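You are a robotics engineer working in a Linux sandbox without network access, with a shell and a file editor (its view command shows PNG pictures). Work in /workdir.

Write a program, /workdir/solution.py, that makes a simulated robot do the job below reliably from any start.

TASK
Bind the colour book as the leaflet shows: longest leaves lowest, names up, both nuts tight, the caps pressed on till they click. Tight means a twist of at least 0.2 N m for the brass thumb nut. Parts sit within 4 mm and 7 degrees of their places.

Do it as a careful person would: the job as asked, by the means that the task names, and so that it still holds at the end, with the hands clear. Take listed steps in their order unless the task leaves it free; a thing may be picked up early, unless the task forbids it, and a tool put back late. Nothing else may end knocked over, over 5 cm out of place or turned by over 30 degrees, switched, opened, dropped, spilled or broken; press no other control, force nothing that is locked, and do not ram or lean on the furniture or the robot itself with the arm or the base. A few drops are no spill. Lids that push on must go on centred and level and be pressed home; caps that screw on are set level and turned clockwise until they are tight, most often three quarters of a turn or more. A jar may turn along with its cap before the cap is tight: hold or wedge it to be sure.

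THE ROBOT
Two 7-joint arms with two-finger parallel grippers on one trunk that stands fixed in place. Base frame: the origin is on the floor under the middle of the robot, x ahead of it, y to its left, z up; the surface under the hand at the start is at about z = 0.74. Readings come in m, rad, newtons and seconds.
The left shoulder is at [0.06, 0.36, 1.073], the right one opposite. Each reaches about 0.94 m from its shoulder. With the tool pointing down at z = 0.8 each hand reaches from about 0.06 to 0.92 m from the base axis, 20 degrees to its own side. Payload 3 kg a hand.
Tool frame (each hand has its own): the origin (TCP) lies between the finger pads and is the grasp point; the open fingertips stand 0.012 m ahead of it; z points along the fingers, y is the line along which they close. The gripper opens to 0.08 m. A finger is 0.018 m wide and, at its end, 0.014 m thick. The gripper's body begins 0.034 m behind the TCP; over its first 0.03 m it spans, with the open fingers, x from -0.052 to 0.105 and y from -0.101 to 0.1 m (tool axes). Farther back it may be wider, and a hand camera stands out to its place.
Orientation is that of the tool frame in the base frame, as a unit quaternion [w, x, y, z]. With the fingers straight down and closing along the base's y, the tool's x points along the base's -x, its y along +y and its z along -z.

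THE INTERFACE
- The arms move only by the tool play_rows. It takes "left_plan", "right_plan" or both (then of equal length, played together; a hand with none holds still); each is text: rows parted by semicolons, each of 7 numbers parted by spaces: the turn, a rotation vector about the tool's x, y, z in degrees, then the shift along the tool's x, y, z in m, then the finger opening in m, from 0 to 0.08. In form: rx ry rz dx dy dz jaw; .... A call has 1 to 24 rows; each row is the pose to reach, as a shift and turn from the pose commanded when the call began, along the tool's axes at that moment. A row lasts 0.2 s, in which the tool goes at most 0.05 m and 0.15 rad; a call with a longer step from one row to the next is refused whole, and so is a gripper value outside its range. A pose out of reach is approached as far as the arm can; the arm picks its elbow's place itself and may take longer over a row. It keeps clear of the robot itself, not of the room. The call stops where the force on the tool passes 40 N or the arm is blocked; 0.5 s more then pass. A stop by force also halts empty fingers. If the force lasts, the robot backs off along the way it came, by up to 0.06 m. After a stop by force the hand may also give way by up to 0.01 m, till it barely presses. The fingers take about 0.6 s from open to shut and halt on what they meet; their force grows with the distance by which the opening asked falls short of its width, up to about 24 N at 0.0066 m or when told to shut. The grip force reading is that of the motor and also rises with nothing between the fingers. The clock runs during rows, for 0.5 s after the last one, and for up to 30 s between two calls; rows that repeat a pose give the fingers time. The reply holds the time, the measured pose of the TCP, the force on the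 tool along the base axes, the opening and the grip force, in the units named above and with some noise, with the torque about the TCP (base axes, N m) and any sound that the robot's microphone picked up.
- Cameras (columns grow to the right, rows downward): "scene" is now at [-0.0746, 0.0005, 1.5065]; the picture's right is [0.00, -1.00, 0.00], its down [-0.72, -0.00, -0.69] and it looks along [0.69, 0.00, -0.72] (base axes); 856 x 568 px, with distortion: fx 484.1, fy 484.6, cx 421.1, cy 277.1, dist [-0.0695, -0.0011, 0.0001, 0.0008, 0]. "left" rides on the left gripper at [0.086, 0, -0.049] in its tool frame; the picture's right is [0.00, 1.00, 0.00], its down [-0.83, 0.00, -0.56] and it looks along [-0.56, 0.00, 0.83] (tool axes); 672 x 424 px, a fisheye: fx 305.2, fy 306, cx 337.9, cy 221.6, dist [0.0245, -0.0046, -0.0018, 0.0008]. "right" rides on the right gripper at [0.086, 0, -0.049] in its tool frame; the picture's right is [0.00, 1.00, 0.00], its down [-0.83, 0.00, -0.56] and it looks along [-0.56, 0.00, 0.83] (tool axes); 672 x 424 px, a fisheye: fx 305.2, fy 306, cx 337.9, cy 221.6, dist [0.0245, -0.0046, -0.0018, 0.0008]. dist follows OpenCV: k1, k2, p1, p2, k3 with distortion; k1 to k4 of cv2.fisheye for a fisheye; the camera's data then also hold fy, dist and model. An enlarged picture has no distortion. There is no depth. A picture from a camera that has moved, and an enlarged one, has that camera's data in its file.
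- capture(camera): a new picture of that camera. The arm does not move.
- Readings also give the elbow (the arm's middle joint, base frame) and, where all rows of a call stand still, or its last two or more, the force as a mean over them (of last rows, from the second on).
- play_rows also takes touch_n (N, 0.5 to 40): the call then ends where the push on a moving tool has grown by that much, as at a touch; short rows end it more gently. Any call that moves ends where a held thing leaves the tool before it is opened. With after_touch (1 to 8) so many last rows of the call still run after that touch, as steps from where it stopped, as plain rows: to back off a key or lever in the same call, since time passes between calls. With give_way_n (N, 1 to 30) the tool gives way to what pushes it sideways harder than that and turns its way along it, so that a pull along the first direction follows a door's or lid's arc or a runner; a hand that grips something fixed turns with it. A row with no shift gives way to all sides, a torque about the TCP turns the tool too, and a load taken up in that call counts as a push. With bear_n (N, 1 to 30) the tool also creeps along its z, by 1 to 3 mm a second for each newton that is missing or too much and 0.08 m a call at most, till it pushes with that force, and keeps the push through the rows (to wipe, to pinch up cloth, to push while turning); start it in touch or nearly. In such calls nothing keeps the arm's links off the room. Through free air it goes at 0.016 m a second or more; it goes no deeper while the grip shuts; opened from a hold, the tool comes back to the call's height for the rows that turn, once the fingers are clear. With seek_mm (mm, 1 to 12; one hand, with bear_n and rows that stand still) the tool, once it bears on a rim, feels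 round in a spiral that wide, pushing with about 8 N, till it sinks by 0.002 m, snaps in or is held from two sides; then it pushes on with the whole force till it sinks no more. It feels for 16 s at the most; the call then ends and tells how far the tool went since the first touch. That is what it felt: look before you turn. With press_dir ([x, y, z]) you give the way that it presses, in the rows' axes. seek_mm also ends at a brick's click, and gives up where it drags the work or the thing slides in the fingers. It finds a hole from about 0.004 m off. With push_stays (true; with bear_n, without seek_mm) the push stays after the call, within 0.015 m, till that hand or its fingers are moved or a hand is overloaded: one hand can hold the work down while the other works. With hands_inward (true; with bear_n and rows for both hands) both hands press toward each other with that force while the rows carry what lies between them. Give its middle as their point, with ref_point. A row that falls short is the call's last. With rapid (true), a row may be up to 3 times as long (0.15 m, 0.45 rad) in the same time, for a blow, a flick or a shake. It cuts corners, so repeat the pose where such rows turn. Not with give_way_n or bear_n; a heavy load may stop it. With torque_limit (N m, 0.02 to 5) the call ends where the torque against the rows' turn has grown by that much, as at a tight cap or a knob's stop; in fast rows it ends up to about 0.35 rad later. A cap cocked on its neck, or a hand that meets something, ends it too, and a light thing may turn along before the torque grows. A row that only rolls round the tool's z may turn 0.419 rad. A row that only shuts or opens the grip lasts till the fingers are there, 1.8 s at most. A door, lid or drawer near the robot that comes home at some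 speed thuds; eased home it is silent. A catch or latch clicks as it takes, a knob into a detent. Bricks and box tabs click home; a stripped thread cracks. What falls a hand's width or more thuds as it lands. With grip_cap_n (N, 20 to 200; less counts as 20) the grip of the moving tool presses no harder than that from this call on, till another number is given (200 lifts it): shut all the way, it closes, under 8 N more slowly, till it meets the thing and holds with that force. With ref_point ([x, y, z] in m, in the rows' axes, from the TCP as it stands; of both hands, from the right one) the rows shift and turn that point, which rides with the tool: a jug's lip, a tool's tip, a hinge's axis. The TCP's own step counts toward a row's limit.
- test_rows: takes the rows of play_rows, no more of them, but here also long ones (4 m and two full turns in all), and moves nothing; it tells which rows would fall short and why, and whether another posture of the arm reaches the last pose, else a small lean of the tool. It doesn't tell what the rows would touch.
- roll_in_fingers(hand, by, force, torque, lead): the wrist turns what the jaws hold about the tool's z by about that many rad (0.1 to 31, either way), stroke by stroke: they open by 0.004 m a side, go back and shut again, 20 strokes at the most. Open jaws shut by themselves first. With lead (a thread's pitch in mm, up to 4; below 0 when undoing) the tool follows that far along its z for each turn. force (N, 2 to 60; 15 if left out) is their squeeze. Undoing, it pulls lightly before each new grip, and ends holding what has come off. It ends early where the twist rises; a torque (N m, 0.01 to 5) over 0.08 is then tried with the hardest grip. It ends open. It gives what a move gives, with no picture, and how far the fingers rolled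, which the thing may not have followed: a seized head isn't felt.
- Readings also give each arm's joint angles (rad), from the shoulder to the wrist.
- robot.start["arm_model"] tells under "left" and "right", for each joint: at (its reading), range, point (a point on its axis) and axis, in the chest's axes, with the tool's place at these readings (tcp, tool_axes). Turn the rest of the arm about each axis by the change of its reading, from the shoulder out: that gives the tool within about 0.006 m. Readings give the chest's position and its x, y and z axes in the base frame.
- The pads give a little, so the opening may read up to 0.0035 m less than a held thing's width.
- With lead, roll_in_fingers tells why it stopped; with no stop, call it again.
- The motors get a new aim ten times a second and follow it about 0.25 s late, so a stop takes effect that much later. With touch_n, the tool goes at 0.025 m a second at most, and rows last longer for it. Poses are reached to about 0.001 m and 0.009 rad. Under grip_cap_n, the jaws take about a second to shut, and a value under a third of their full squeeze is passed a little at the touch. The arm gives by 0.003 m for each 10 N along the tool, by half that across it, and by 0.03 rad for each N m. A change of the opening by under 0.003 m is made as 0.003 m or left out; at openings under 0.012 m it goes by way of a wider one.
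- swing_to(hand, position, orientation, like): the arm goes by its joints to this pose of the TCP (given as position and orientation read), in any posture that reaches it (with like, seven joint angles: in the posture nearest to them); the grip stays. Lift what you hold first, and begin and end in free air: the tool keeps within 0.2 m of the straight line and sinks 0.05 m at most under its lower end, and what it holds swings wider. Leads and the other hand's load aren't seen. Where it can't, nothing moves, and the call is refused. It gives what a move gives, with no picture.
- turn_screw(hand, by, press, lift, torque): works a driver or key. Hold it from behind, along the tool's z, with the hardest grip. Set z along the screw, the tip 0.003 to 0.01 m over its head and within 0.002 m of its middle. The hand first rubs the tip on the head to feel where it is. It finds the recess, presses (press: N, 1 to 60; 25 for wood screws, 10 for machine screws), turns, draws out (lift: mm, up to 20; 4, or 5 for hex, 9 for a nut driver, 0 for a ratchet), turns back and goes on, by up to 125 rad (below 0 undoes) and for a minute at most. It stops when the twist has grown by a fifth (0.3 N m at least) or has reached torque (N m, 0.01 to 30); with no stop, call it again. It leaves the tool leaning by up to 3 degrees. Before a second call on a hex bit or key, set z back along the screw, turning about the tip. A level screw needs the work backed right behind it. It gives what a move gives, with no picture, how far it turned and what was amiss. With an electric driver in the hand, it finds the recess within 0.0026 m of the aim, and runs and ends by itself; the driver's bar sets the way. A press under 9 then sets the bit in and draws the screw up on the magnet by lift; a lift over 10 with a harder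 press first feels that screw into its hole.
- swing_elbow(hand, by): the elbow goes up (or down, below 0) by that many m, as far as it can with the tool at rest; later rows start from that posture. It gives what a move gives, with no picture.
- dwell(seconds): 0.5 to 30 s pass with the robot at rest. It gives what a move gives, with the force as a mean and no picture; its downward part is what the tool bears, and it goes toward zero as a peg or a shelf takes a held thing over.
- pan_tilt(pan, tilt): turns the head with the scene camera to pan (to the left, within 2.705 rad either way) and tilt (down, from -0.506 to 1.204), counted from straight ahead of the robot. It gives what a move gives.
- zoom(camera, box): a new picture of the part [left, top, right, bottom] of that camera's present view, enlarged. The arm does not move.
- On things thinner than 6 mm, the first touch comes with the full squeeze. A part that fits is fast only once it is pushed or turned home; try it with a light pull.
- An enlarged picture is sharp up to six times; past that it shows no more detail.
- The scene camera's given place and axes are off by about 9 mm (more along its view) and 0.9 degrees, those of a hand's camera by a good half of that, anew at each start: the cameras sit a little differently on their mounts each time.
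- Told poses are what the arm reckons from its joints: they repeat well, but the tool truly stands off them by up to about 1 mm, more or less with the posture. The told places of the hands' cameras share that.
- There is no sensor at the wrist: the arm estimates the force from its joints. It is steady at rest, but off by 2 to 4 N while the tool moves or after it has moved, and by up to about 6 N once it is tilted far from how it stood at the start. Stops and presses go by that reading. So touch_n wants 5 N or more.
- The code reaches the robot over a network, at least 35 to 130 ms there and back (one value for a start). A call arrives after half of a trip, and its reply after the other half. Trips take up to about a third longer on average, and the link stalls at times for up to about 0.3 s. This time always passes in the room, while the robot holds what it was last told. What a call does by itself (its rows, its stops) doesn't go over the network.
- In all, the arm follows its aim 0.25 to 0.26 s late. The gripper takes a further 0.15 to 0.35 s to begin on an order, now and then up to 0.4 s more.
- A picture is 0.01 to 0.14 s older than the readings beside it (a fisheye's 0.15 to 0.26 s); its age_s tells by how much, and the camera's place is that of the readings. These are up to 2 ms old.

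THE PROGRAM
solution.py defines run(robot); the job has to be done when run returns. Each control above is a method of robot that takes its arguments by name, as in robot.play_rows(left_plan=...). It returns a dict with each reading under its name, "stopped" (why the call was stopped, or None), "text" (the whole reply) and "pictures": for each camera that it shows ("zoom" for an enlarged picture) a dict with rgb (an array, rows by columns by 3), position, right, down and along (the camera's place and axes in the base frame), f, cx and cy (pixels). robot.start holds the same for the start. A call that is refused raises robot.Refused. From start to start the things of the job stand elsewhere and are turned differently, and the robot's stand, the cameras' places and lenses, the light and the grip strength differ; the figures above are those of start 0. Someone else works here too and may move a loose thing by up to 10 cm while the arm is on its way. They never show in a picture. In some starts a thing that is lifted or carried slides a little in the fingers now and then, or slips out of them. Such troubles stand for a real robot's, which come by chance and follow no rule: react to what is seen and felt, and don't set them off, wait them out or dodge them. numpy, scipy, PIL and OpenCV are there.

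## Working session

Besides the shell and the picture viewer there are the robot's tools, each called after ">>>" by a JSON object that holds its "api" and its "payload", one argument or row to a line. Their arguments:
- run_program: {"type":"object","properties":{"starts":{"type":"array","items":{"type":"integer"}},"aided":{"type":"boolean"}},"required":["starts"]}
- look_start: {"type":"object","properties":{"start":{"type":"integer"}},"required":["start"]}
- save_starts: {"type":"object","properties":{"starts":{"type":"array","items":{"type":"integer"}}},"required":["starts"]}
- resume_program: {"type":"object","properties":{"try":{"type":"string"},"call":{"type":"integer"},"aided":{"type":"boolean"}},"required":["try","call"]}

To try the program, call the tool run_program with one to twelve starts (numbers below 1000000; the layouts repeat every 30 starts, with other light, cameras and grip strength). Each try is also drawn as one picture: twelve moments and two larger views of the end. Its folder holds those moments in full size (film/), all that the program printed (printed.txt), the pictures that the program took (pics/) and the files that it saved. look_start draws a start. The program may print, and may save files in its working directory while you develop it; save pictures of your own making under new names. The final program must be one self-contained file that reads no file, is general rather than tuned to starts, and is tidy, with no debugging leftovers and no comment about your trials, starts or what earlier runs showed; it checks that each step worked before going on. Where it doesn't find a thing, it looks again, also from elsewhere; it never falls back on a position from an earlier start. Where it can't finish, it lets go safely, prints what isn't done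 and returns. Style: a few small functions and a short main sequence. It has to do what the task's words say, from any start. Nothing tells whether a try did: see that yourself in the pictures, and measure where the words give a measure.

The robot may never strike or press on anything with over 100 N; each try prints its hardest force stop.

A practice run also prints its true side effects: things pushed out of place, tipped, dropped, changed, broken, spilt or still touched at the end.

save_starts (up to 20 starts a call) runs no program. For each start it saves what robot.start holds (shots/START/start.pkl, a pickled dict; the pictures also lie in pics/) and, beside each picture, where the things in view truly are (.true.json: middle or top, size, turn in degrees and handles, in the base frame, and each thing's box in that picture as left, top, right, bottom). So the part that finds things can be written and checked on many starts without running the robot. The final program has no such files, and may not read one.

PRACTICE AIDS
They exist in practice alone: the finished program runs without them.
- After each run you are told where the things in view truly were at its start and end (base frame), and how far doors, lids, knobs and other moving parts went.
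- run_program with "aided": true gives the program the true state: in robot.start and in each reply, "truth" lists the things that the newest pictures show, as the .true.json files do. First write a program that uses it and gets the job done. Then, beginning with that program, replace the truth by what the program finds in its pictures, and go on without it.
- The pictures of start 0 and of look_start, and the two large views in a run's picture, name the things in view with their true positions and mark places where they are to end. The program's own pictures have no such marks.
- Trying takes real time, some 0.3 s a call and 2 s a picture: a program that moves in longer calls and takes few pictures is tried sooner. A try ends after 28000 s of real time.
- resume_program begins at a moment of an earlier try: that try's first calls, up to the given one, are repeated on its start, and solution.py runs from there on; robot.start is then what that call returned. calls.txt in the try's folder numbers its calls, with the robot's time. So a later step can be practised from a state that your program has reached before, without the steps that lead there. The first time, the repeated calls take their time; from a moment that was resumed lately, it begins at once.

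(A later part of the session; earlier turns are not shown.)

```bash
cd /workdir && cat src/a_core.py src/b_plates.py
```

```text
"""Bind the colour book: stack the leaves on their posts, lay the bar, tighten the nuts, cap the posts.

Lengths are in metres and angles in degrees. A frame is a 4 x 4 matrix in the robot's base frame.
A hand's attitude is a yaw (where its camera side points) and a lean (camera side up when positive).
"""
import itertools
from dataclasses import dataclass

import cv2
import numpy as np
from scipy import ndimage
from scipy.optimize import least_squares
from scipy.spatial.transform import Rotation
import pickle, time  #DBG
LOG = open('log.txt', 'a')  #DBG
SHOTS = [0]  #DBG
np.set_printoptions(precision=4, suppress=True, linewidth=200)  #DBG
def log(*a): print(*a, file=LOG); LOG.flush()  #DBG

# Heights of the work place.
TABLE = 0.740
MAT = TABLE + 0.0085
LEAF_REST = MAT + 0.013
BOARD = MAT + 0.012
PLAIN_TIP = BOARD + 0.0545
THREAD_TIP = BOARD + 0.0565

# Sizes of the parts.
LENGTHS = (0.156, 0.141, 0.126, 0.111, 0.096, 0.081, 0.066)
LEAF_WIDTH, LEAF_THICK, LEAF_HEAD = 0.0454, 0.005, 0.014
BAR_LENGTH, BAR_WIDTH, BAR_THICK = 0.132, 0.024, 0.007
PITCH, HOLE_RADIUS, POST_RADIUS = 0.024, 0.0038, 0.003
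BAR_SEAT = BOARD + len(LENGTHS) * LEAF_THICK + BAR_THICK

UP = np.array([0.0, 0.0, 1.0])
FINGERS_DOWN = np.diag([1.0, -1.0, -1.0, 1.0])


class Trouble(Exception):
    """A step did not work out."""


# ---------------------------------------------------------------- geometry

def frame(position, yaw=0.0, pitch=0.0, roll=0.0):
    T = np.eye(4)
    T[:3, :3] = Rotation.from_euler("ZXY", [yaw, roll, pitch], degrees=True).as_matrix()
    T[:3, 3] = position
    return T


def nudged(T, step):
    """The frame turned about its origin by step[:3] (rad) and shifted by step[3:], in its own axes."""
    D = np.eye(4)
    D[:3, :3] = Rotation.from_rotvec(step[:3]).as_matrix()
    D[:3, 3] = step[3:6]
    return T @ D


def step_between(A, B):
    """The turn and shift, in A's axes, that make B of A."""
    D = np.linalg.inv(A) @ B
    return np.r_[Rotation.from_matrix(D[:3, :3]).as_rotvec(), D[:3, 3]]


def carry(T, points):
    return np.asarray(points, float) @ T[:3, :3].T + T[:3, 3]


def heading(vector):
    return float(np.degrees(np.arctan2(vector[1], vector[0])))


def tilt_of(axis):
    return float(np.degrees(np.arccos(np.clip(axis[2], -1, 1))))


def wrap(angle, centre=0.0):
    return (angle - centre + 180) % 360 - 180 + centre


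def spokes(count):
    a = np.linspace(0, 2 * np.pi, count, endpoint=False)
    return np.stack([np.cos(a), np.sin(a), np.zeros(count)], 1)


@dataclass
class Pose:
    """Where a hand is to be; roll is the slope of the line along which its fingers close."""
    position: np.ndarray
    yaw: float
    lean: float
    roll: float = 0.0

    @property
    def angles(self):
        return np.array([self.yaw, self.lean, self.roll])

    @property
    def matrix(self):
        return frame(self.position, self.yaw, -self.lean, self.roll) @ FINGERS_DOWN

    def shifted(self, step):
        return Pose(self.position + step, *self.angles)

    def at_height(self, z):
        return self.shifted((z - self.position[2]) * UP)

    def towards(self, other, share):
        return Pose(self.position + share * (other.position - self.position),
                    *self.angles + share * (other.angles - self.angles))


def pose_putting(point, place, *angles):
    """The pose that brings a point of the tool frame to a place."""
    return Pose(place - carry(Pose(np.zeros(3), *angles).matrix, point), *angles)


# ---------------------------------------------------------------- pictures

def camera_frame(picture):
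    T = np.eye(4)
    T[:3, :3] = Rotation.from_matrix(np.array([picture[k] for k in ("right", "down", "along")]).T).as_matrix()
    T[:3, 3] = picture["position"]
    return T


class View:
    """A picture and the camera that took it; `fix` corrects the camera's seat on its mount."""

    def __init__(self, picture, fix=np.zeros(6), tool=None, opening=0.0):
        self.picture, self.tool, self.opening = picture, tool, opening
        self.told = camera_frame(picture)
        self.T = nudged(self.told, fix)
        self.light = None

    def project(self, points, camera=None):
        T, lens = self.T if camera is None else camera, self.picture
        X = (np.asarray(points) - T[:3, 3]) @ T[:3, :3]
        xy = X[..., :2] / np.maximum(X[..., 2:], 1e-4)
        if lens.get("model") == "fisheye":
            r = np.linalg.norm(xy, axis=-1, keepdims=True) + 1e-9
            angle = np.arctan(r)
            xy = xy / r * angle * np.polyval([*lens["dist"][::-1], 1], angle ** 2)
        return xy * [lens["f"], lens.get("fy", lens["f"])] + [lens["cx"], lens["cy"]]

    def sees(self, points, margin=3):
        uv, size = self.project(points), np.array(self.picture["rgb"].shape[1::-1])
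        return np.all((uv > margin) & (uv < size - 1 - margin), axis=-1) & ~self.behind_fingers(points)

    def behind_fingers(self, points):
        """Whether the lines of sight to these points pass through the fingers or the hand."""
        if self.tool is None:
            return np.zeros(np.shape(points)[:-1], bool)
        eye, points = (carry(np.linalg.inv(self.tool), p) for p in (self.T[:3, 3], points))
        hidden = False
        for x in (-0.010, 0.0, 0.010):
            share = (x - eye[0]) / (points[..., 0] - eye[0] - 1e-9)
            hit = eye + share[..., None] * (points - eye)
            side = np.abs(hit[..., 1]) - self.opening / 2
            finger = (side > -0.0015) & (side < 0.016 + np.maximum(-hit[..., 2], 0)) & (hit[..., 2] < 0.0135)
            hidden = hidden | ((share > 0) & (share < 1.1) & (finger | (hit[..., 2] < -0.03)))
        return hidden

    def colours(self, points):
        """Logarithmic colours at a sheet of points, so that differences are ratios of light."""
        if self.light is None:
            self.light = np.log(self.picture["rgb"].astype(np.float32) + 12)
        uv = np.clip(self.project(points), -9, 9999).astype(np.float32)
        return cv2.remap(self.light, uv[..., 0], uv[..., 1], cv2.INTER_LINEAR, borderMode=cv2.BORDER_REPLICATE)

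    def from_above(self, z, reach, step):
        """The level plane at height z round the camera: its points and their colours."""
        ticks = np.arange(-reach, reach, step)
        x, y = np.meshgrid(self.T[0, 3] + ticks, self.T[1, 3] + ticks, indexing="ij")
        points = np.stack([x, y, np.full_like(x, z)], -1)
        return points, self.colours(points)

    def pixel_size(self, point):
        return np.linalg.norm(point - self.T[:3, 3]) / self.picture["f"]


# ---------------------------------------------------------------- finding flat parts and posts

LYING = (0.004, 0.004, 0.05, 0.002, 0.002, 0.001)
LOOSE = (0.1, 0.1, 0.1, 0.004, 0.004, 0.004)
HELD = (0.01, 0.05, 0.02, 0.004, 0.002, 0.003)


def ring(centre, radius, count=32):
    """Edge points of a hole or post, with directions leading off the plain surface round it."""
    return np.hstack([centre + radius * spokes(count), -spokes(count)])


def straight(start, end, outward):
    count = int(np.linalg.norm(np.subtract(end, start)) / 0.002)
    return np.hstack([np.linspace(start, end, count + 4)[2:-2], np.tile(outward, (count, 1))])


@dataclass
class Plate:
    """A leaf or the bar. Its frame lies in its top face amid its holes; a leaf reaches out along -x."""
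    length: float
    T: np.ndarray
    redness: float = 0.0

    @property
    def is_bar(self):
        return self.length == BAR_LENGTH

    @property
    def thick(self):
        return BAR_THICK if self.is_bar else LEAF_THICK

    @property
    def width(self):
        return BAR_WIDTH if self.is_bar else LEAF_WIDTH

    @property
    def gape(self):
        """How wide the fingers open for it; there is little room between the bar and the board."""
        return self.width + (0.006 if self.is_bar else 0.014)

    @property
    def holes(self):
        places = (-2, -1, 1, 2) if self.is_bar else (-0.5, 0.5)
        return np.array([[0, PITCH * k, 0] for k in places])

    @property
    def corners(self):
        front, back, side = ((BAR_WIDTH / 2, -BAR_WIDTH / 2, BAR_LENGTH / 2) if self.is_bar
                             else (LEAF_HEAD, LEAF_HEAD - self.length, LEAF_WIDTH / 2))
        return np.array([[front, -side, 0], [front, side, 0], [back, side, 0], [back, -side, 0]])

    @property
    def middle(self):
        return carry(self.T, self.corners.mean(0))

    @property
    def edges(self):
        """Its sides and holes; a leaf's far end, where the name is printed, is left out."""
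        c = self.corners
        sides = [straight(c[k], c[(k + 1) % 4], spokes(4)[k]) for k in range(4) if self.is_bar or k != 2]
        return sides + [ring(hole, HOLE_RADIUS) for hole in self.holes]


def first_edges(view, points, directions, span):
    """Walk across each expected edge: how far off the first clear change of colour lies, and if there is one."""
    pixel = view.pixel_size(points.mean(0))
    steps = np.arange(-span - 3 * pixel, span + 3 * pixel, pixel / 2)
    lines = points[:, None] + directions[:, None] * steps[None, :, None]
    along = np.cross(directions, points - view.T[:3, 3])
    along *= pixel / np.linalg.norm(along, axis=1)[:, None]
    colours = np.exp([view.colours(lines + k * along[:, None]) for k in (-2, -1, 0, 1, 2)]).mean(0)
    colours /= colours.mean(1, keepdims=True)
    slope = 2 * np.linalg.norm(ndimage.gaussian_filter1d(colours, 2.0, axis=1, order=1), axis=2)
    inner = slope[:, 1:-1]
    peaks = (inner >= slope[:, :-2]) & (inner > slope[:, 2:]) & (np.abs(steps[1:-1]) < span)
    peaks &= inner > np.maximum(0.3 * (inner * peaks).max(1, keepdims=True), 0.03)
    row, k = np.arange(len(points)), peaks.argmax(1) + 1
    before, top, after = slope[row, k - 1], slope[row, k], slope[row, k + 1]
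    offsets = steps[k] + pixel / 4 * (before - after) / np.minimum(before - 2 * top + after, -1e-6)
    return offsets, peaks.any(1) & view.sees(points, 6)


def best_shift(view, edges, T, span, step, turn=0.0):
    """The frame shifted and turned in its own plane to where the picture has most contrast across these edges."""
    ticks = np.arange(-span, span + step / 2, step)
    shifts = np.array([(x, y, 0) for x in ticks for y in ticks])
    turns = int(np.radians(turn) * np.abs(edges[:, :2]).max() / step / 2 + 0.5)
    best = (0.0, T)
    for turned in (T @ frame([0, 0, 0], yaw) for yaw in np.linspace(-turn, turn, 2 * turns + 1) * bool(turns)):
        inner, outer = (view.colours(carry(turned, shifts[:, None] + edges[:, :3] + k * step * edges[:, 3:]))
                        for k in (-1, 1))
        contrast = np.tanh(np.linalg.norm(inner - outer, axis=2) / 0.25).mean(1)
        if contrast.max() > best[0]:
            best = (contrast.max(), turned @ frame(shifts[contrast.argmax()]))
    log('contrast', round(best[0], 2))  #DBG
    return best[1]


def softened(misses, scale):
    """Misses for a least-squares fit in which the large ones count little."""
    return np.sign(misses) * scale * np.sqrt(np.log1p((misses / scale) ** 2))


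def fit_edges(view, edges, T, freedom, spans=(0.003, 0.0015, 0.001), wall=0.0):
    """Move a frame till its edges lie on the picture's; `freedom` is the doubt in each turn (rad) and shift.

    Where the wall under an edge is in sight, the picture may have the edge anywhere on it.
    Returns the frame and, for each edge point, whether the picture has an edge there."""
    start, x, freedom = T, np.zeros(6), np.asarray(freedom)
    pixel = view.pixel_size(T[:3, 3])
    grain = max(pixel, 0.0004)
    for span in spans:
        points, directions = carry(T, edges[:, :3]), edges[:, 3:] @ T[:3, :3].T
        offsets, found = first_edges(view, points, directions, max(span, 2.5 * pixel))
        seen = view.project(points + directions * offsets[:, None])
        run = view.project(points + 1e-4 * np.cross(T[:3, 2], directions)) - view.project(points)
        across = run[:, ::-1] * [-1, 1] / (np.linalg.norm(run, axis=1)[:, None] + 1e-9)
        walls = np.maximum(((view.project(points - wall * T[:3, 2]) - view.project(points)) * across).sum(1), 0)

        def misses(x):
            beyond = ((seen - view.project(carry(nudged(start, x * freedom), edges[:, :3]))) * across).sum(1)
            return (beyond - 0.9 * np.clip(beyond, 0, walls)) * pixel / grain

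        scale, weight = max(0.7, span / grain / 8), np.sqrt(100 / len(edges))
        x = least_squares(lambda x: np.r_[weight * softened(misses(x)[found], scale), x], x, max_nfev=30).x
        T = nudged(start, x * freedom)
    return T, found & (np.abs(misses(x)) < 1.5)


def spots(view, z, reach, inner, outer):
    """Round spots in a level plane: its points, and each one's colour less that of twelve points round it."""
    points, colours = view.from_above(z, reach, 0.001)
    middle, smooth = cv2.GaussianBlur(colours, (0, 0), inner * 1000 / 2), cv2.GaussianBlur(colours, (0, 0), 0.6)
    offsets = np.round(spokes(12)[:, :2] * outer * 1000).astype(int)
    return points, np.array([middle - np.roll(smooth, k, (0, 1)) for k in offsets])


def summits(points, strength, least):
    tops = (strength == ndimage.maximum_filter(strength, 9)) & (strength > least)
    return points[tops][np.argsort(-strength[tops])]


def find_holes(view, z, reach=0.3):
    points, contrast = spots(view, z, reach, 0.003, 0.006)
    strength = np.linalg.norm(contrast.mean(0), axis=2) - 2 * np.linalg.norm(contrast.std(0), axis=2)
    return summits(points, strength * view.sees(points), 0.12)[:120]


def hole_pairs(view, z=LEAF_REST):
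    """Frames amid two holes that are a pitch apart, with y along the pair."""
    return [frame((a + b) / 2, heading(b - a) + 90) for a, b in itertools.combinations(find_holes(view, z), 2)
            if abs(np.linalg.norm(a - b) - PITCH) < 0.003]


def fit_plate(view, plate, freedom, spans=(0.003, 0.0015, 0.001), doubt=0.0):
    """The plate where the picture shows it, or None if one of its sides or holes in view is not there."""
    pieces = [piece[view.sees(carry(plate.T, piece[:, :3]), 8)] for piece in plate.edges]
    pieces = [piece for piece in pieces if len(piece) > 5]
    if len(pieces) < 5:
        return None
    T, good = fit_edges(view, np.vstack(pieces), plate.T, freedom, spans, plate.thick)
    shares = [part.mean() for part in np.split(good, np.cumsum([len(piece) for piece in pieces])[:-1])]
    plate.shares = np.round(shares, 2)  #DBG
    if min(shares) < 0.5 - doubt or np.mean(shares) < 0.8 - doubt:
        return None
    return Plate(plate.length, T, plate.redness)


def redness_of(view, leaf):
    """Red against green in a leaf, less that of the ground beside it, which takes the camera's cast out."""
    x = np.linspace(LEAF_HEAD - leaf.length + 0.025, -0.008, 15)[:, None]
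    colours = view.colours(carry(leaf.T, np.stack(np.broadcast_arrays(x, [-0.01, 0.01, -0.036, 0.036], 0.0), -1)))
    redness = colours[..., 0] - colours[..., 1]
    return float(np.median(redness[:, :2]) - np.median(redness[:, 2:]))


def leaf_length(view, leaf):
    """Which length a leaf has, by how far its sides stand out; None if its end is not in sight."""
    reach = np.arange(0.005, LENGTHS[0] + 0.02, 0.001)
    across = np.array([-0.020, 0.020, -0.029, 0.029])
    strips = carry(leaf.T, np.stack(np.broadcast_arrays(LEAF_HEAD - reach[:, None], across, 0.0), -1))
    colours = ndimage.gaussian_filter1d(view.colours(strips), 1.0, axis=0)
    contrast = np.linalg.norm(colours[:, :2] - colours[:, 2:], axis=2).mean(1)
    faint = ndimage.binary_opening(contrast < 0.45 * np.median(contrast[:55]), np.ones(6))
    end = 50 + faint[50:].argmax()
    length = min(LENGTHS, key=lambda length: abs(length - reach[end]))
    leaf.reach = reach[end]  #DBG
    return length if view.sees(strips[20:end + 6]).all() and abs(length - reach[end]) < 0.006 else None


def find_plates(view, z=LEAF_REST, freedom=LYING):
    """The leaves and the bar that lie in plain sight at about height z."""
    found = []
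    for pair, turn in itertools.product(hole_pairs(view, z), (0, 180)):
        T = pair @ frame([0, 0, 0], turn)
        leaf = fit_plate(view, Plate(LENGTHS[-1], T), freedom)
        if leaf:
            leaf.length = leaf_length(view, leaf)
            plate = leaf.length and Plate(leaf.length, leaf.T, redness_of(view, leaf))
        else:
            T = T @ frame([0, 1.5 * PITCH, 0.002]) @ frame([0, 0, 0], 180 * (T[0, 0] < 0))
            plate = fit_plate(view, Plate(BAR_LENGTH, T), freedom)
        if plate and all(np.linalg.norm(plate.T[:3, 3] - other.T[:3, 3]) > 0.006 for other in found):
            found.append(plate)
    return found


POSTS = np.array([[0, PITCH * k, tip - BOARD] for k, tip in
                  ((2, THREAD_TIP), (1, PLAIN_TIP), (-1, PLAIN_TIP), (-2, THREAD_TIP))])


def find_board(view):
    """How well four bright tips stand in a row, and the board's frame: in its top face, x away from the robot."""
    points, contrast = spots(view, PLAIN_TIP, 0.25, 0.003, 0.007)
    bright = np.sort(contrast[..., 2], axis=0)[3] * view.sees(points)
    bright = ndimage.maximum_filter(bright, 5)
    best = (0.0, None)
    for yaw in range(-40, 41, 2):
        offsets = np.round(carry(frame([0, 0, 0], yaw), POSTS)[:, :2] * 1000).astype(int)
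        each = np.array([np.roll(bright, -k, (0, 1)) for k in offsets])
        score = (2 * each.min(0) + each.mean(0)) / 3
        if score.max() > best[0]:
            best = (score.max(), frame([*points.reshape(-1, 3)[score.argmax(), :2], BOARD], yaw))
    log('board', best[0])  #DBG
    return best


def fit_board(view, board, posts=POSTS):
    """The board's frame from a close picture of some of its posts' tips, or None if they are not there."""
    about = frame(posts.mean(0))
    edges = np.vstack([ring(post - drop * UP, radius, 24) for post in posts - about[:3, 3]
                       for drop, radius in ((0.0013, POST_RADIUS), (0, POST_RADIUS - 0.00115))])
    edges = edges[view.sees(carry(board @ about, edges[:, :3]), 12)]
    if len(edges) < 80:
        return None
    T = best_shift(view, edges, board @ about, 0.008, 0.0004, 5)
    T, good = fit_edges(view, edges, T, [1e-6, 1e-6, 0.02, 0.002, 0.002, 0.001], (0.0007, 0.0005, 0.0005))
    log('fit_board', (T @ np.linalg.inv(about))[:3, 3], round(heading(T[:, 0]), 2), len(edges), good.mean().round(2))  #DBG
    return T @ np.linalg.inv(about) if good.mean() > 0.75 else None
```

```bash
cd /workdir && cat src/c_arm.py src/d_survey.py
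```

```text
# ---------------------------------------------------------------- the arms

class Slipped(Trouble):
    """What the hand held has left it."""


def pad_corner(lean):
    """The finger pads' lowest corner in the tool frame."""
    return np.array([-0.009 * np.sign(lean), 0, 0.013])


def hand_boxes(jaw):
    """The half of the hand at y > 0 as boxes in the tool frame: housing, two cameras, finger and finger tip."""
    w = jaw / 2
    return np.array([[(-0.024, 0, -0.1), (0.024, 0.101, -0.034)],
                     [(-0.052, 0, -0.08), (-0.02, 0.016, -0.04)],
                     [(0.06, 0, -0.07), (0.102, 0.016, -0.039)],
                     [(-0.01, w + 0.006, -0.034), (0.01, w + 0.026, -0.014)],
                     [(-0.009, w, -0.014), (0.009, w + 0.014, 0.012)]])


def clearance(pose, jaw, points):
    """How near the hand comes to any of these points."""
    points = carry(np.linalg.inv(pose.matrix), points)[:, None]
    points[..., 1] = np.abs(points[..., 1])
    low, high = hand_boxes(jaw).transpose(1, 0, 2)
    return np.linalg.norm(np.maximum(np.maximum(low - points, points - high), 0), axis=2).min()


def post_lines(board):
    return carry(board, np.vstack([np.linspace(post * [1, 1, 0], post, 12) for post in POSTS]))


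def leg(start, end, speed=1.0):
    """Poses for the rows from one pose to another, starting and ending softly."""
    turn = np.linalg.norm(end.angles - start.angles)
    count = int(max(np.linalg.norm(end.position - start.position) / 0.044, turn / 7.6) / speed) + 1
    shares = np.cumsum([0.5] + [1.0] * (count - 1) + [0.4, 0.1])
    return [start.towards(end, share) for share in shares / shares[-1]]


class Arm:
    def __init__(self, robot, side):
        self.robot, self.side = robot, side
        self.outward = 1 if side == "left" else -1
        self.shoulder = np.array([0.06, 0.36 * self.outward, 1.073])
        self.pose, self.jaw, self.held = Pose(None, 140.0 * self.outward, 0.0), 0.08, 0.0
        self.read(robot.start)
        self.aim = self.T
        self.mount = np.linalg.inv(self.T) @ camera_frame(robot.start["pictures"][side])
        self.lens = robot.start["pictures"][side]
        self.fix = np.zeros(6)
        self.board = None
        self.partner = None

    def read(self, reply):
        w, *xyz = reply[self.side + "_orientation"]
        self.T = np.eye(4)
        self.T[:3, :3] = Rotation.from_quat([*xyz, w]).as_matrix()
        self.T[:3, 3] = reply[self.side + "_position"]
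        self.pose = self.pose_of(self.T)
        self.width = reply[self.side + "_width"]
        self.force = np.array(reply[self.side + "_force"])
        self.moment = np.array(reply[self.side + "_moment"])
        self.stopped = reply["stopped"]
        self.reply = reply  #DBG

    def pose_of(self, T):
        yaw, roll, pitch = Rotation.from_matrix((T @ FINGERS_DOWN)[:3, :3]).as_euler("ZXY", degrees=True)
        return Pose(T[:3, 3].copy(), wrap(yaw, self.pose.yaw), -pitch, roll)

    @property
    def asked(self):
        return self.pose_of(self.aim)

    def plan(self, rows):
        """The text for rows given as (pose, opening)."""
        steps = [(step_between(self.aim, pose.matrix), jaw) for pose, jaw in rows]
        return {self.side + "_plan": "; ".join(
            " ".join(f"{v:.5f}" for v in (*np.degrees(step[:3]), *step[3:], jaw)) for step, jaw in steps)}

    def play(self, rows, **options):
        self.jaw = rows[-1][1]
        self.read(self.robot.play_rows(**self.plan(rows), **options))
        self.aim = self.T if self.stopped else rows[-1][0].matrix
        r = self.reply; log('   ', self.side[0], len(rows), 'err', ((self.pose.position - rows[-1][0].position) * 1e3).round(1), round(self.pose.yaw - rows[-1][0].yaw, 1), round(self.pose.lean - rows[-1][0].lean, 1), 'at', self.pose.position, round(self.pose.yaw), round(self.pose.lean), round(self.pose.roll, 1), 'f', self.force, 'w', self.width, 'j', np.round(r[self.side + '_joint angles'], 1), r['clock'], options or '', self.stopped or '', {k: v for k, v in r.items() if k[:4] not in ('left', 'righ', 'ches', 'head', 'text', 'cloc', 'stop', 'pict', 'trut')} or '')  #DBG
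        if self.held and self.width < self.held - 0.005:
            self.held = 0.0
            raise Slipped("a part slipped out of the fingers")

    def go(self, target, jaw=None, speed=1.0, **options):
        """Move in a straight line; tells whether the hand got there without being stopped."""
        jaw = self.jaw if jaw is None else jaw
        for pieces in range(len(leg(self.asked, target, speed)) // 21 + 1, 0, -1):
            poses = leg(self.asked, self.asked.towards(target, 1 / pieces), speed)
            self.play([(pose, jaw) for pose in poses + poses[-1:]][:24], **options)
            if self.stopped:
                return False
        return True

    def off(self, target):
        """How far the fingers' surroundings are from where a pose would have them."""
        turn = np.radians(np.linalg.norm(self.pose.angles - target.angles))
        return np.linalg.norm(self.pose.position - target.position) + 0.04 * turn

    def reach(self, target, jaw=None, within=0.004):
        """Move through free air, and correct till the hand is there."""
        for _ in range(3):
            self.go(target, jaw)
            there = self.off(target) < within
            self.aim = nudged(self.aim, step_between(self.aim, self.T) * (0.3 if there else 1.0))
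            if there:
                return
            if self.off(target) > 0.008:
                break
        if self.off(target) > 0.005:
            raise Trouble(f"the {self.side} hand does not get to {target.position.round(3)}")

    def travel(self, target, jaw=None, within=0.004, height=0.87):
        """Rise, cross over and come down."""
        height = max(height, target.position[2])
        if self.pose.position[2] < height - 0.02:
            self.reach(self.pose.at_height(height))
        if target.position[2] < height - 0.02:
            self.reach(target.at_height(height), jaw)
        self.reach(target, jaw, within)

    def fingers(self, jaw):
        self.held = 0.0
        self.play([(self.asked, jaw)] * 2)

    def grip(self, size):
        """Shut the fingers; tells whether they hold a thing of that size."""
        self.fingers(0.0)
        if abs(self.width - (size - 0.001)) < 0.0035:
            self.held = self.width
        return bool(self.held)

    def park(self):
        rest = Pose(np.array([0.55, 0.44 * self.outward, 0.98]), 40.0 * self.outward, 10.0)
        if self.off(rest) > 0.02:
            self.travel(rest, height=0.9)

    def take_turn(self):
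        self.partner.park()

    def look(self, points=None):
        """A new picture, enlarged round the points if some are given."""
        if points is None:
            picture = self.robot.capture(camera=self.side)["pictures"][self.side]
        else:
            uv = View(self.lens).project(points, nudged(self.T @ self.mount, self.fix))
            size = np.array(self.lens["rgb"].shape[1::-1])
            half = np.clip(np.ptp(uv, axis=0).max() / 2 + 8, 50, 160)
            middle = np.clip((uv.min(0) + uv.max(0)) / 2, half, size - 1 - half)
            box = [int(v) for v in (*(middle - half), *(middle + half))]
            picture = self.robot.zoom(camera=self.side, box=box)["pictures"]["zoom"]
        SHOTS[0] += 1; log('  shot', SHOTS[0]); pickle.dump(dict(picture={k: v for k, v in picture.items() if k != 'rgb'}, jpg=cv2.imencode('.png', picture['rgb'])[1], fix=self.fix, tool=self.T, opening=self.width), open('shot%03d.pkl' % SHOTS[0], 'wb'))  #DBG
        return View(picture, self.fix, self.T, self.width)

    def bearing(self, place):
        return heading(np.asarray(place) - self.shoulder)

    def looking_at(self, place, distance, yaw=0.0, lean=28.0):
        """The pose with a place in the middle of the camera's picture."""
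        return pose_putting(carry(nudged(self.mount, self.fix), [0, 0, distance]), np.asarray(place), yaw, lean)

    def stretch(self, pose):
        """How far the wrist is from the shoulder at best; the arm's straight length is 0.719 m."""
        axis = pose.matrix[:3, 2]
        line = pose.position - 0.207 * axis - self.shoulder
        along = line @ axis
        return np.hypot(along, np.linalg.norm(line - along * axis) - 0.088)


# ---------------------------------------------------------------- getting to know the place

def hole_pixels(view, hole):
    """Where the middle of a hole lies in a picture, or None."""
    sight = hole - view.T[:3, 3]
    if tilt_of(-sight / np.linalg.norm(sight)) > 48 or not view.sees(hole + 0.008 * spokes(6)).all():
        return None
    T, good = fit_edges(view, ring(np.zeros(3), HOLE_RADIUS), frame(hole), [1e-6] * 3 + [0.003] * 3, (0.002, 0.001))
    middle = view.project(T[:3, 3])
    return middle if good.mean() > 0.75 else None


def camera_fix(views, pairs):
    """The camera's true seat on its mount, from pairs of holes seen in several views; also the pixels' misfit."""
    ends = np.array([[0, -PITCH / 2, 0], [0, PITCH / 2, 0]])
    holes = np.vstack([carry(T, ends) for T in pairs])
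    sightings = []
    for view in views:
        spotted = np.vstack([np.zeros((0, 3))] + [carry(T, ends) for T in hole_pairs(view)])
        for k, hole in enumerate(holes if len(spotted) else []):
            gaps = np.linalg.norm(spotted - hole, axis=1)
            pixels = hole_pixels(view, spotted[gaps.argmin()]) if gaps.min() < 0.011 else None
            if pixels is not None:
                sightings.append((view, k, pixels))
    if len(sightings) < 30:
        return None, np.inf
    groups = [(view, [k for v, k, _ in sightings if v is view], np.array([p for v, _, p in sightings if v is view]))
              for view in views]

    def misses(x):
        places = holes + np.c_[x[7:].reshape(-1, 2), np.full(len(holes), x[6])]
        return np.concatenate([(view.project(places[ks], nudged(view.told, x[:6])) - pixels).ravel()
                               for view, ks, pixels in groups if ks])

    x = least_squares(lambda x: np.r_[misses(x), x[6] / 0.0003, x[7:] / 0.05], np.zeros(7 + 2 * len(holes)),
                      loss="soft_l1", f_scale=0.7, x_scale=0.001).x
    log('calib', len(sightings), np.degrees(x[:3]), x[3:7] * 1e3, np.median(np.abs(misses(x))))  #DBG
    return x[:6], np.median(np.abs(misses(x)))


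def leaf_heads(view):
    """Hole pairs that have a leaf's head round them."""
    return [T for T in hole_pairs(view) if any(
        fit_plate(view, Plate(LENGTHS[-1], T @ frame([0, 0, 0], turn)), LOOSE) for turn in (0, 180))]


def calibrate(arm):
    """Look at the leaves' holes from several sides to learn how the hand's camera really sits."""
    for x, y in ((0.74, 0.22), (0.70, 0.12), (0.78, 0.32), (0.62, 0.25)):
        arm.travel(arm.looking_at([x, y * arm.outward, LEAF_REST], 0.25))
        pairs = leaf_heads(arm.look())
        pairs = sorted(pairs, key=lambda T: abs(T[1, 3] - y * arm.outward))[:8]
        if len(pairs) < 3:
            continue
        middle = np.mean([T[:3, 3] for T in pairs], axis=0) * [1, 1, 0] + [-0.02, 0, LEAF_REST]
        middle[0] = min(middle[0], 0.76)
        views = []
        for dx, dy, yaw, lean in ((0, 0.06, 0, 25), (0.04, -0.06, 0, 28), (-0.06, 0, 0, 20), (0, 0, 0, 2),
                                  (0, 0, 60, 10), (-0.02, 0, 120, 10), (-0.02, 0, 80, 32)):
            arm.travel(arm.looking_at(middle + [dx, dy * arm.outward, 0], 0.185, yaw * arm.outward, lean))
            views.append(arm.look())
        fix, misfit = camera_fix(views, pairs)
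        if misfit < 1.0:
            arm.fix = fix
            return
    raise Trouble(f"the {arm.side} camera finds no leaves to calibrate on")


def spot_board(arm):
    """Look for the posts from one place after another, and keep the clearest sight of them."""
    best = (0.3, None)
    for x, y in ((0.76, 0.0), (0.76, 0.12), (0.76, -0.12), (0.68, 0.05), (0.68, -0.05)):
        arm.travel(arm.looking_at([x, y, PLAIN_TIP], 0.2, 0, 30))
        best = max(best, find_board(arm.look()), key=lambda found: found[0])
        if best[0] > 0.5:
            break
    if best[1] is None:
        raise Trouble("the board's posts are not to be seen")
    arm.board = best[1]


def locate_board(arm):
    """Measure the posts from close by with this arm's own camera."""
    for _ in range(3):
        if arm.board is not None:
            tips = carry(arm.board, POSTS)
            arm.travel(arm.looking_at(tips.mean(0), 0.105, heading(arm.board[:, 0]), 28))
            arm.board = fit_board(arm.look(tips * 1.25 - tips.mean(0) * 0.25), arm.board)
            if arm.board is not None:
                return
        spot_board(arm)
    raise Trouble("the board's posts are not to be made out")


def survey(arm, places):
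    """The plates that lie about as seen from over these places; where views differ, the closest one counts."""
    found = []
    for x, y in places:
        arm.travel(arm.looking_at([x, y, LEAF_REST], 0.25), jaw=0.08)
        view = arm.look()
        found += [(np.linalg.norm(plate.middle - view.T[:3, 3]), plate) for plate in find_plates(view)]
    plates = distinct([plate for distance, plate in sorted(found, key=lambda item: item[0]) if distance < 0.35])
    log('survey', arm.side, *['\n   %d %s %.1f %.2f' % (p.length * 1e3 + .5, p.T[:3, 3], heading(p.T[:, 0]), p.redness) for p in plates])  #DBG
    return plates


def distinct(plates):
    kept = []
    for plate in plates:
        if all(np.linalg.norm(plate.middle - other.middle) > 0.02 for other in kept):
            kept.append(plate)
    return kept


def take_stock(arms):
    """Find the board, the bar and the leaves; these as (green, red) pairs, the longest first."""
    plates = []
    for back, sides in ((0.10, (0.15, 0.29)), (0.17, (0.05, 0.22, 0.38)), (0.02, (0.12, 0.25, 0.38))):
        for arm in arms:
            arm.take_turn()
            if arm.board is None:
                calibrate(arm)
                arm.board = arm.partner.board
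                locate_board(arm)
            x, y = arm.board[:2, 3]
            plates = distinct(survey(arm, [(x - back, y + arm.outward * side) for side in sides]) + plates)
        pairs = [sorted((p for p in plates if p.length == length), key=lambda p: p.redness) for length in LENGTHS]
        if all(len(pair) == 2 for pair in pairs):
            return pairs
    raise Trouble("not all of the leaves are to be seen")
```

```bash
cd /workdir && cat src/e_stack.py dev/m2.py dev/m4.py dev/load.py; cat tools/*.sh
```

```text
# ---------------------------------------------------------------- stacking the leaves and the bar

PAD_DEPTH = 0.003
CLEAR = THREAD_TIP + 0.008
LONGEST_STRETCH = 0.712


@dataclass
class Grip:
    """Where the pads' lowest corner takes a plate (in its frame), and the hand's yaw from the plate's, and lean.

    The tip is how far the plate's far edge is raised at its seat, which lets the arm reach farther."""
    point: np.ndarray
    turn: float
    lean: float
    tip: float = 0.0

    def on(self, T, arm):
        attitude = arm.pose_of(T @ Pose(np.zeros(3), self.turn, self.lean).matrix)
        yaw = wrap(attitude.yaw, arm.bearing(T[:3, 3]) + 140 * arm.outward)
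        return pose_putting(pad_corner(attitude.lean), carry(T, self.point), yaw, attitude.lean, attitude.roll)

    def at(self, seat):
        return seat @ frame([-BAR_THICK / 2 * np.radians(self.tip), 0, 0], pitch=-self.tip)


def grips_for(plate, arm):
    """Ways to hold a plate by its long sides, the handiest first."""
    depth = -plate.thick - PAD_DEPTH
    if plate.is_bar:
        return [Grip(np.array([0, 0, depth]), -90 * arm.outward, lean, tip) for tip in (0, 2, 4) for lean in (25, 33, 42)]
    handy = min(plate.length / 2 - LEAF_HEAD, 0.045) + 0.005
    return [Grip(np.array([-back, 0, depth]), 0.0, lean) for lean in (25, 33, 40)
            for back in np.arange(handy, plate.length - LEAF_HEAD - 0.003, 0.006)]


def choose_grip(arm, plate, seat):
    """The first grip that is in reach and clear of the posts, both where the plate lies and at its seat."""
    def room(grip):
        poses = [grip.on(T, arm) for T in (plate.T, arm.board @ grip.at(seat))]
        gaps = [clearance(pose, plate.gape, post_lines(arm.board)) - 0.009 for pose in poses]
        return min(0, *gaps, *(LONGEST_STRETCH - arm.stretch(pose) for pose in poses))
    grip = max(grips_for(plate, arm), key=room)  #DBG
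    log('grip', grip.point, grip.lean, grip.tip, round(room(grip), 4))  #DBG
    return max(grips_for(plate, arm), key=room)


def head_of(plate):
    """Points that frame a plate's holes."""
    corners = plate.corners * [1, 1.2, 1] + np.outer([1, 1, 0, 0], [0.006, 0, 0])
    corners[:, 0] = np.maximum(corners[:, 0], -0.035)
    return carry(plate.T, corners)


def pick_plate(arm, plate, grip):
    """Take a plate from where it is thought to lie; gives its frame in the tool's, or None if it is not there."""
    arm.travel(grip.on(plate.T, arm).shifted(0.025 * UP), jaw=plate.gape, height=CLEAR + 0.016)
    plate = fit_plate(arm.look(head_of(plate)), plate, LYING, (0.004, 0.002, 0.001))
    if plate is None:
        return None
    log('pick', plate.length, plate.T[:3, 3], heading(plate.T[:, 0]))  #DBG
    arm.reach(grip.on(plate.T, arm).shifted(0.014 * UP), within=0.002)
    if not arm.go(grip.on(plate.T, arm), touch_n=10) or not arm.grip(plate.width):
        arm.fingers(plate.gape)
        return None
    held = np.linalg.inv(arm.T) @ plate.T
    held[1, 3] -= carry(held, grip.point)[1]
    return held


def pose_for(arm, held, place):
    """The pose that brings a held plate's frame onto another."""
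    return arm.pose_of(place @ np.linalg.inv(held))


def seen_in_hand(arm, view, plate, held):
    guess = Plate(plate.length, arm.T @ held)
    seen = fit_plate(view, guess, HELD, (0.005, 0.003, 0.0015, 0.001), doubt=0.15)
    log('   in hand', seen and step_between(guess.T, seen.T) * [57, 57, 57, 1e3, 1e3, 1e3], guess.shares)  #DBG
    return seen and np.linalg.inv(arm.T) @ seen.T


def line_up(arm, plate, held, seat):
    """Hold a plate just short of its posts and measure both in one picture; gives its frame in the tool's."""
    posts = POSTS[np.abs(POSTS[:, 1] - seat[1, 3]) < (0.05 if plate.is_bar else 0.02)]
    for _ in range(3):
        short = arm.board @ frame([-0.028, 0, CLEAR + plate.thick - BOARD - seat[2, 3]]) @ seat
        arm.travel(pose_for(arm, held, short), height=pose_for(arm, held, short).position[2])
        view = arm.look(np.vstack([head_of(Plate(plate.length, short)), carry(arm.board, posts + [0.01, 0, 0])]))
        held, board = seen_in_hand(arm, view, plate, held), fit_board(view, arm.board, posts)
        if held is None:
            raise Trouble("a plate sits askew in the fingers")
        if board is not None:
            arm.board = board
            return held
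        spot_board(arm)
    raise Trouble("the posts are not to be made out")


def thread_on(arm, plate, held, seat):
    """Bring a held plate's holes over their posts, slide it down them and let it go just over its seat."""
    for _ in range(3):
        held = line_up(arm, plate, held, seat)
        down = pose_for(arm, held, arm.board @ seat)
        tips = down.shifted((PLAIN_TIP - BOARD - seat[2, 3] + plate.thick) * UP)
        arm.reach(tips.shifted(0.006 * UP), within=0.0015)
        arm.go(tips.shifted(-0.003 * UP), speed=0.1, touch_n=15)
        now = seen_in_hand(arm, arm.look(head_of(Plate(plate.length, arm.T @ held))), plate, held)
        if not arm.stopped and now is not None and np.linalg.norm(step_between(held, now)[3:]) < 0.002:
            arm.go(down.shifted((PAD_DEPTH + 0.002) * UP), speed=0.2, touch_n=15)
            arm.fingers(arm.width + 0.007)
            arm.reach(arm.asked.at_height(CLEAR + 0.016))
            return
        held = held if now is None else now
        arm.reach(tips.shifted(0.012 * UP))
    raise Trouble("a plate does not go over its posts")


def is_seated(arm, plate, seat):
    guess = Plate(plate.length, arm.board @ seat)
    seen = fit_plate(arm.look(head_of(guess)), guess, HELD)
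    log('   seated', seen and step_between(guess.T, seen.T) * [57, 57, 57, 1e3, 1e3, 1e3], guess.shares)  #DBG
    return seen is not None


def lay_plate(arm, plate, seat):
    arm.take_turn()
    grip = choose_grip(arm, plate, seat)
    held = pick_plate(arm, plate, grip)
    if held is None:
        raise Trouble("leaf not there")
    thread_on(arm, plate, held, grip.at(seat))
    is_seated(arm, plate, seat)


def run(robot):
    left, right = Arm(robot, 'left'), Arm(robot, 'right')
    left.partner, right.partner = right, left
    pairs = take_stock((left, right))
    arm = right
    for level, pair in enumerate(pairs):
        jobs = [(left if leaf.middle[1] > left.board[1, 3] else right, leaf, side) for leaf, side in zip(pair, (1, -1))]
        for arm, leaf, side in sorted(jobs, key=lambda job: job[0] is not arm):
            log('LEAF', level, side, arm.side)
            lay_plate(arm, leaf, frame([0, side * 1.5 * PITCH, (level + 1) * LEAF_THICK]))
    pickle.dump(dict(lf=left.fix, rf=right.fix, lb=left.board, rb=right.board), open('state.pkl', 'wb'))
    arm = left if left.board[1, 3] > 0 else right
    arm.take_turn()
    log('BAR')
    bar = [p for p in survey(arm, [(arm.board[0, 3] - 0.19, arm.board[1, 3])]) if p.is_bar][0]
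    lay_plate(arm, bar, frame([0, 0, BAR_SEAT - BOARD]))
    arm.park()


def run(robot):
    left, right = resumed(robot)
    arm = left if left.board[1, 3] > 0 else right
    arm.take_turn()
    locate_board(arm)
    log('BAR')
    bar = [p for p in survey(arm, [(arm.board[0, 3] - 0.19, arm.board[1, 3])]) if p.is_bar][0]
    lay_plate(arm, bar, frame([0, 0, BAR_SEAT - BOARD]))
    arm.travel(Pose(np.array([.80, .07, .87]), 120, -10))
    for yaw, lean in ((120, -10), (90, 0), (45, 20)):
        for x in np.arange(.79, .90, .004):
            p = Pose(np.array([x, .07, .83]), yaw, lean)
            r = robot.test_rows(**arm.plan([(p, .05)]))
            if .706 < arm.stretch(p) < .724: log(yaw, lean, round(x, 3), round(arm.stretch(p), 4), r['text'][:150].replace('\n', ' '))
    arm.park()
import glob,os,json,sys
_src=''.join(open(f).read() for f in sorted(glob.glob('/workdir/src/*.py')))
_src=_src.replace("LOG = open('log.txt', 'a')","LOG = sys.stdout")
exec(compile(_src,'sol','exec'))
def pic(path):
    d=json.load(open(path.replace('.png','.json'))); d['rgb']=cv2.imread(path)[:,:,::-1].copy(); return d
import pickle
def shot(run,n):
    d=pickle.load(open('/workdir/runs/%s/shot%03d.pkl'%(run,n),'rb')); p=d['picture']; p['rgb']=cv2.imdecode(d['jpg'],1)
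    return View(p,d['fix'],d['tool'],d['opening'])
def bgr(v): return v.picture['rgb'][:,:,::-1].copy()
def dots(im,v,pts,col=(0,0,255),s=1):
    for u in v.project(pts).reshape(-1,2)*s+(s-1)/2:
        if np.all(np.abs(u)<5000): cv2.circle(im,(int(round(u[0]*16)),int(round(u[1]*16))),16,col,-1,cv2.LINE_AA,4)
    return im
def sheet(ims,cols,path,w=None):
    if w: ims=[cv2.resize(i,(w,int(i.shape[0]*w/i.shape[1])),interpolation=cv2.INTER_AREA) for i in ims]
    H=max(i.shape[0] for i in ims); W=max(i.shape[1] for i in ims)
    out=np.zeros((H*((len(ims)+cols-1)//cols),W*cols,3),np.uint8)
    for k,i in enumerate(ims): out[k//cols*H:k//cols*H+i.shape[0],k%cols*W:k%cols*W+i.shape[1]]=i
    cv2.imwrite(path,out)
#!/bin/bash
grep -a -E "${2:-fit_board|in hand|LEAF|BAR|seated|^board|stopped|^grip}" /workdir/runs/$1/log.txt | sed -n '/LEAF\|BAR/,$p' | sed -E 's/([0-9]\.[0-9])[0-9]{3}([] ])/\1\2/g' | tr -s ' ' | tr '\n' '|' | sed 's/LEAF/\nLEAF/g; s/BAR/\nBAR/'; echo
#!/bin/bash
# build.sh [extra main]  -> dev build ; build.sh final -> stripped
cd /workdir
if [ "$1" = final ]; then cat src/*.py | grep -v '#DBG' > solution.py; else cat src/*.py $1 > solution.py; fi
python3 -m py_compile solution.py
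#!/bin/bash
# lg.sh run pattern nlines : compact log
sed -E 's/ j \[[^]]*\]//; s/ +/ /g; s/\[ /[/g; s/ \]/]/g' /workdir/runs/$1/log.txt | grep -a -A${3:-30} -m1 -E "$2" | cut -c1-${4:-200}
#!/bin/bash
# res.sh run main.py : dev build whose run() starts from a resumed moment; calibration is taken from that run's log
cd /workdir
python3 - "$1" > /tmp/state.py <<'P'
import sys,re,numpy as np
L=open(f'/workdir/runs/{sys.argv[1]}/log.txt',errors='replace').read()
c=re.findall(r'calib \d+ \[(.*?)\] \[(.*?)\]',L)
fx=[list(np.radians(np.array(a.split(),float)))+list(np.array(b.split(),float)[:3]/1e3) for a,b in c]
b=re.findall(r'fit_board \[(.*?)\] (\S+)',L)[-1]
print('\n\nFIX =',[[float(v) for v in f] for f in fx]); print('BOARD0 =',[float(v) for v in b[0].split()],',',b[1])
print('''
class Resumed:
    def __init__(self, robot):
        self.r = robot
        self.start = dict(robot.capture(camera='left'))
        self.start['pictures'] = {**self.start['pictures'], **robot.capture(camera='right')['pictures']}
        self.start = {**robot.dwell(seconds=0.5), 'pictures': self.start['pictures']}
    def __getattr__(self, k): return getattr(self.r, k)

def resumed(robot):
    robot = Resumed(robot)
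    left, right = Arm(robot, 'left'), Arm(robot, 'right')
    left.partner, right.partner = right, left
    for arm, fix in zip((left, right), FIX):
        arm.fix, arm.board, arm.jaw = np.array(fix), frame(*BOARD0), round(arm.width, 3)
    return left, right
''')
P
cat src/*.py /tmp/state.py $2 > solution.py; python3 -m py_compile solution.py
```

View /workdir/start0/pics/000_scene.png

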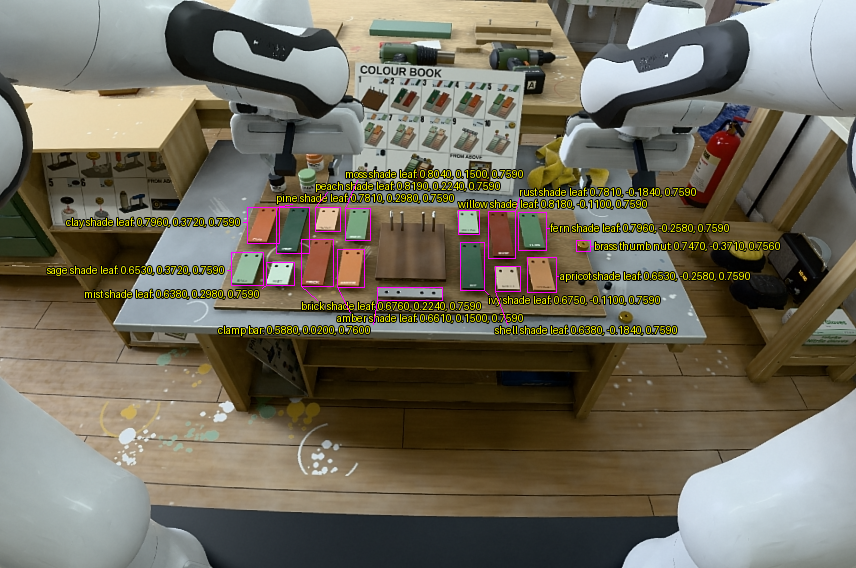

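```bash
cd /workdir && ls runs/004_start0/ runs/004_start0/pics runs/003_start2/pics runs/017_start2 runs/017_start2/pics | head -100; cat dev/e1.py dev/e2.py; cat tools/mont.py tools/shots.py
```

```text
runs/003_start2/pics:
000_left.json
000_left.png
000_right.json
000_right.png
000_scene.json
000_scene.png
002_zoom.json
002_zoom.png

runs/004_start0/:
calls.txt
film
film.png
log.txt
pics
printed.txt
solution.py

runs/004_start0/pics:
000_left.json
000_left.png
000_right.json
000_right.png
000_scene.json
000_scene.png
008_left.json
008_left.png
010_left.json
010_left.png
011_zoom.json
011_zoom.png
012_scene.json
012_scene.png
014_left.json
014_left.png
015_zoom.json
015_zoom.png
017_left.json
017_left.png
021_right.json
021_right.png
023_right.json
023_right.png
024_zoom.json
024_zoom.png
025_zoom.json
025_zoom.png

runs/017_start2:
calls.txt
film
film.png
log.txt
pics
printed.txt
shot001.pkl
shot002.pkl
shot003.pkl
shot004.pkl
shot005.pkl
shot006.pkl
solution.py

runs/017_start2/pics:
322_left.json
322_left.png
323_right.json
323_right.png
327_zoom.json
327_zoom.png
330_left.json
330_left.png
335_zoom.json
335_zoom.png
341_zoom.json
341_zoom.png
344_zoom.json
344_zoom.png
348_zoom.json
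348_zoom.png
def run(robot):
    L,R=Arm(robot,'left'),Arm(robot,'right')
    L.go([0.55,0.36,1.0],ori(90)); L.go([0.6,0.36,0.98],ori(0,10))
    R.go([0.55,-0.36,1.0],ori(-90)); R.go([0.6,-0.36,0.98],ori(0,10))
    log(R.r['text'])
    L.go([0.68,0.27,0.95],ori(0,25)); L.shot()
    L.go([0.70,0.05,0.88],ori(0,25)); L.shot(); L.shot([238,100,438,300])
    robot.capture(camera='scene')
    L.go([0.72,0.05,0.83],ori(0,25)); L.shot(); L.shot([238,100,438,300])
    L.go([0.62,0.02,0.85],ori(0,0)); L.shot();
    L.go([0.6,0.36,0.98],ori(0,10))
    R.go([0.68,-0.22,0.95],ori(0,25)); R.shot()
    R.go([0.70,-0.37,0.81],ori(0,25)); R.shot(); R.shot([278,160,398,280])
    robot.zoom(camera='scene',box=[500,130,660,290])
    R.go([0.6,-0.36,0.98],ori(0,10))
CAM=np.array([0.086,0,-0.049]); AX=np.array([-0.56,0,0.83])
def look(T,yaw,lean,d):
    R=ori(yaw,lean); return np.array(T)-R@(CAM+AX*d),R
def run(robot):
    L,R=Arm(robot,'left'),Arm(robot,'right')
    bar=[t for t in robot.start['truth'] if t['name']=='clamp bar'][0]['centre']
    bx,by=bar[0]+0.19,bar[1]
    data=[]
    for A,s in ((L,1),(R,-1)):
        A.go([0.5,s*0.4,1.0],ori(s*90)); A.go([0.5,s*0.4,1.0],ori(s*20,10))
    for A,s in ((L,1),(R,-1)):
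        T=[bx-0.06,by+s*0.2,0.762]
        for yaw,lean,d in ((0,25,0.24),(0,25,0.17),(s*50,10,0.18),(s*90,10,0.19),(s*120,10,0.19),(s*90,35,0.2),(s*45,35,0.2),(0,5,0.18),(-s*25,30,0.19),(0,40,0.2)):
            p,Q=look(T,yaw,lean,d); A.go(p,Q)
            A.take(robot.dwell(seconds=0.5)); log('  dw',A.p,A.q)
            data.append(('cal',A.side,A.shot([186,70,486,370]),A.p,A.R,A.q)); log('  cam',data[-1][2]['position'])
        for dx,dy,dz,yaw in ((0,0.036,0.1,0),(0,0.0,0.1,0),(-0.04,0.036,0.09,0),(0.02,0.06,0.09,0),(0,-0.036,0.09,0),(0,0,0.09,-s*20)):
            p,Q=look([bx+dx-0.01,by+s*dy,0.83],yaw,25,dz+0.02); A.go(p,Q); A.take(robot.dwell(seconds=0.5))
            data.append(('post',A.side,A.shot([176,90,500,330]),A.p,A.R,A.q))
        A.go([0.5,s*0.4,1.0],ori(s*20,10))
    pickle.dump((data,robot.start['truth']),open('data.pkl','wb'))
import cv2,numpy as np,sys
# usage: mont.py out cols width files...
out,cols,w=sys.argv[1],int(sys.argv[2]),int(sys.argv[3]); fs=sys.argv[4:]
ims=[]
for f in fs:
    im=cv2.imread(f); h=int(im.shape[0]*w/im.shape[1]); im=cv2.resize(im,(w,h),interpolation=cv2.INTER_AREA)
    cv2.putText(im,'/'.join(f.split('/')[-3::2])[-28:],(3,12),0,0.4,(0,255,255),1); ims.append(im)
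H=max(i.shape[0] for i in ims)
ims=[cv2.copyMakeBorder(i,0,H-i.shape[0],0,0,0) for i in ims]
while len(ims)%cols: ims.append(np.zeros_like(ims[0]))
cv2.imwrite(out,np.vstack([np.hstack(ims[i:i+cols]) for i in range(0,len(ims),cols)]))
import sys
exec(open('/workdir/dev/load.py').read())
run=sys.argv[1]; cols=int(sys.argv[2]); w=int(sys.argv[3])
ims=[]
for n in sys.argv[4:]:
    im=bgr(shot(run,int(n))); cv2.putText(im,n,(5,25),0,0.9,(0,0,255),2); ims.append(im)
sheet(ims,cols,'/tmp/s.png',w)
```

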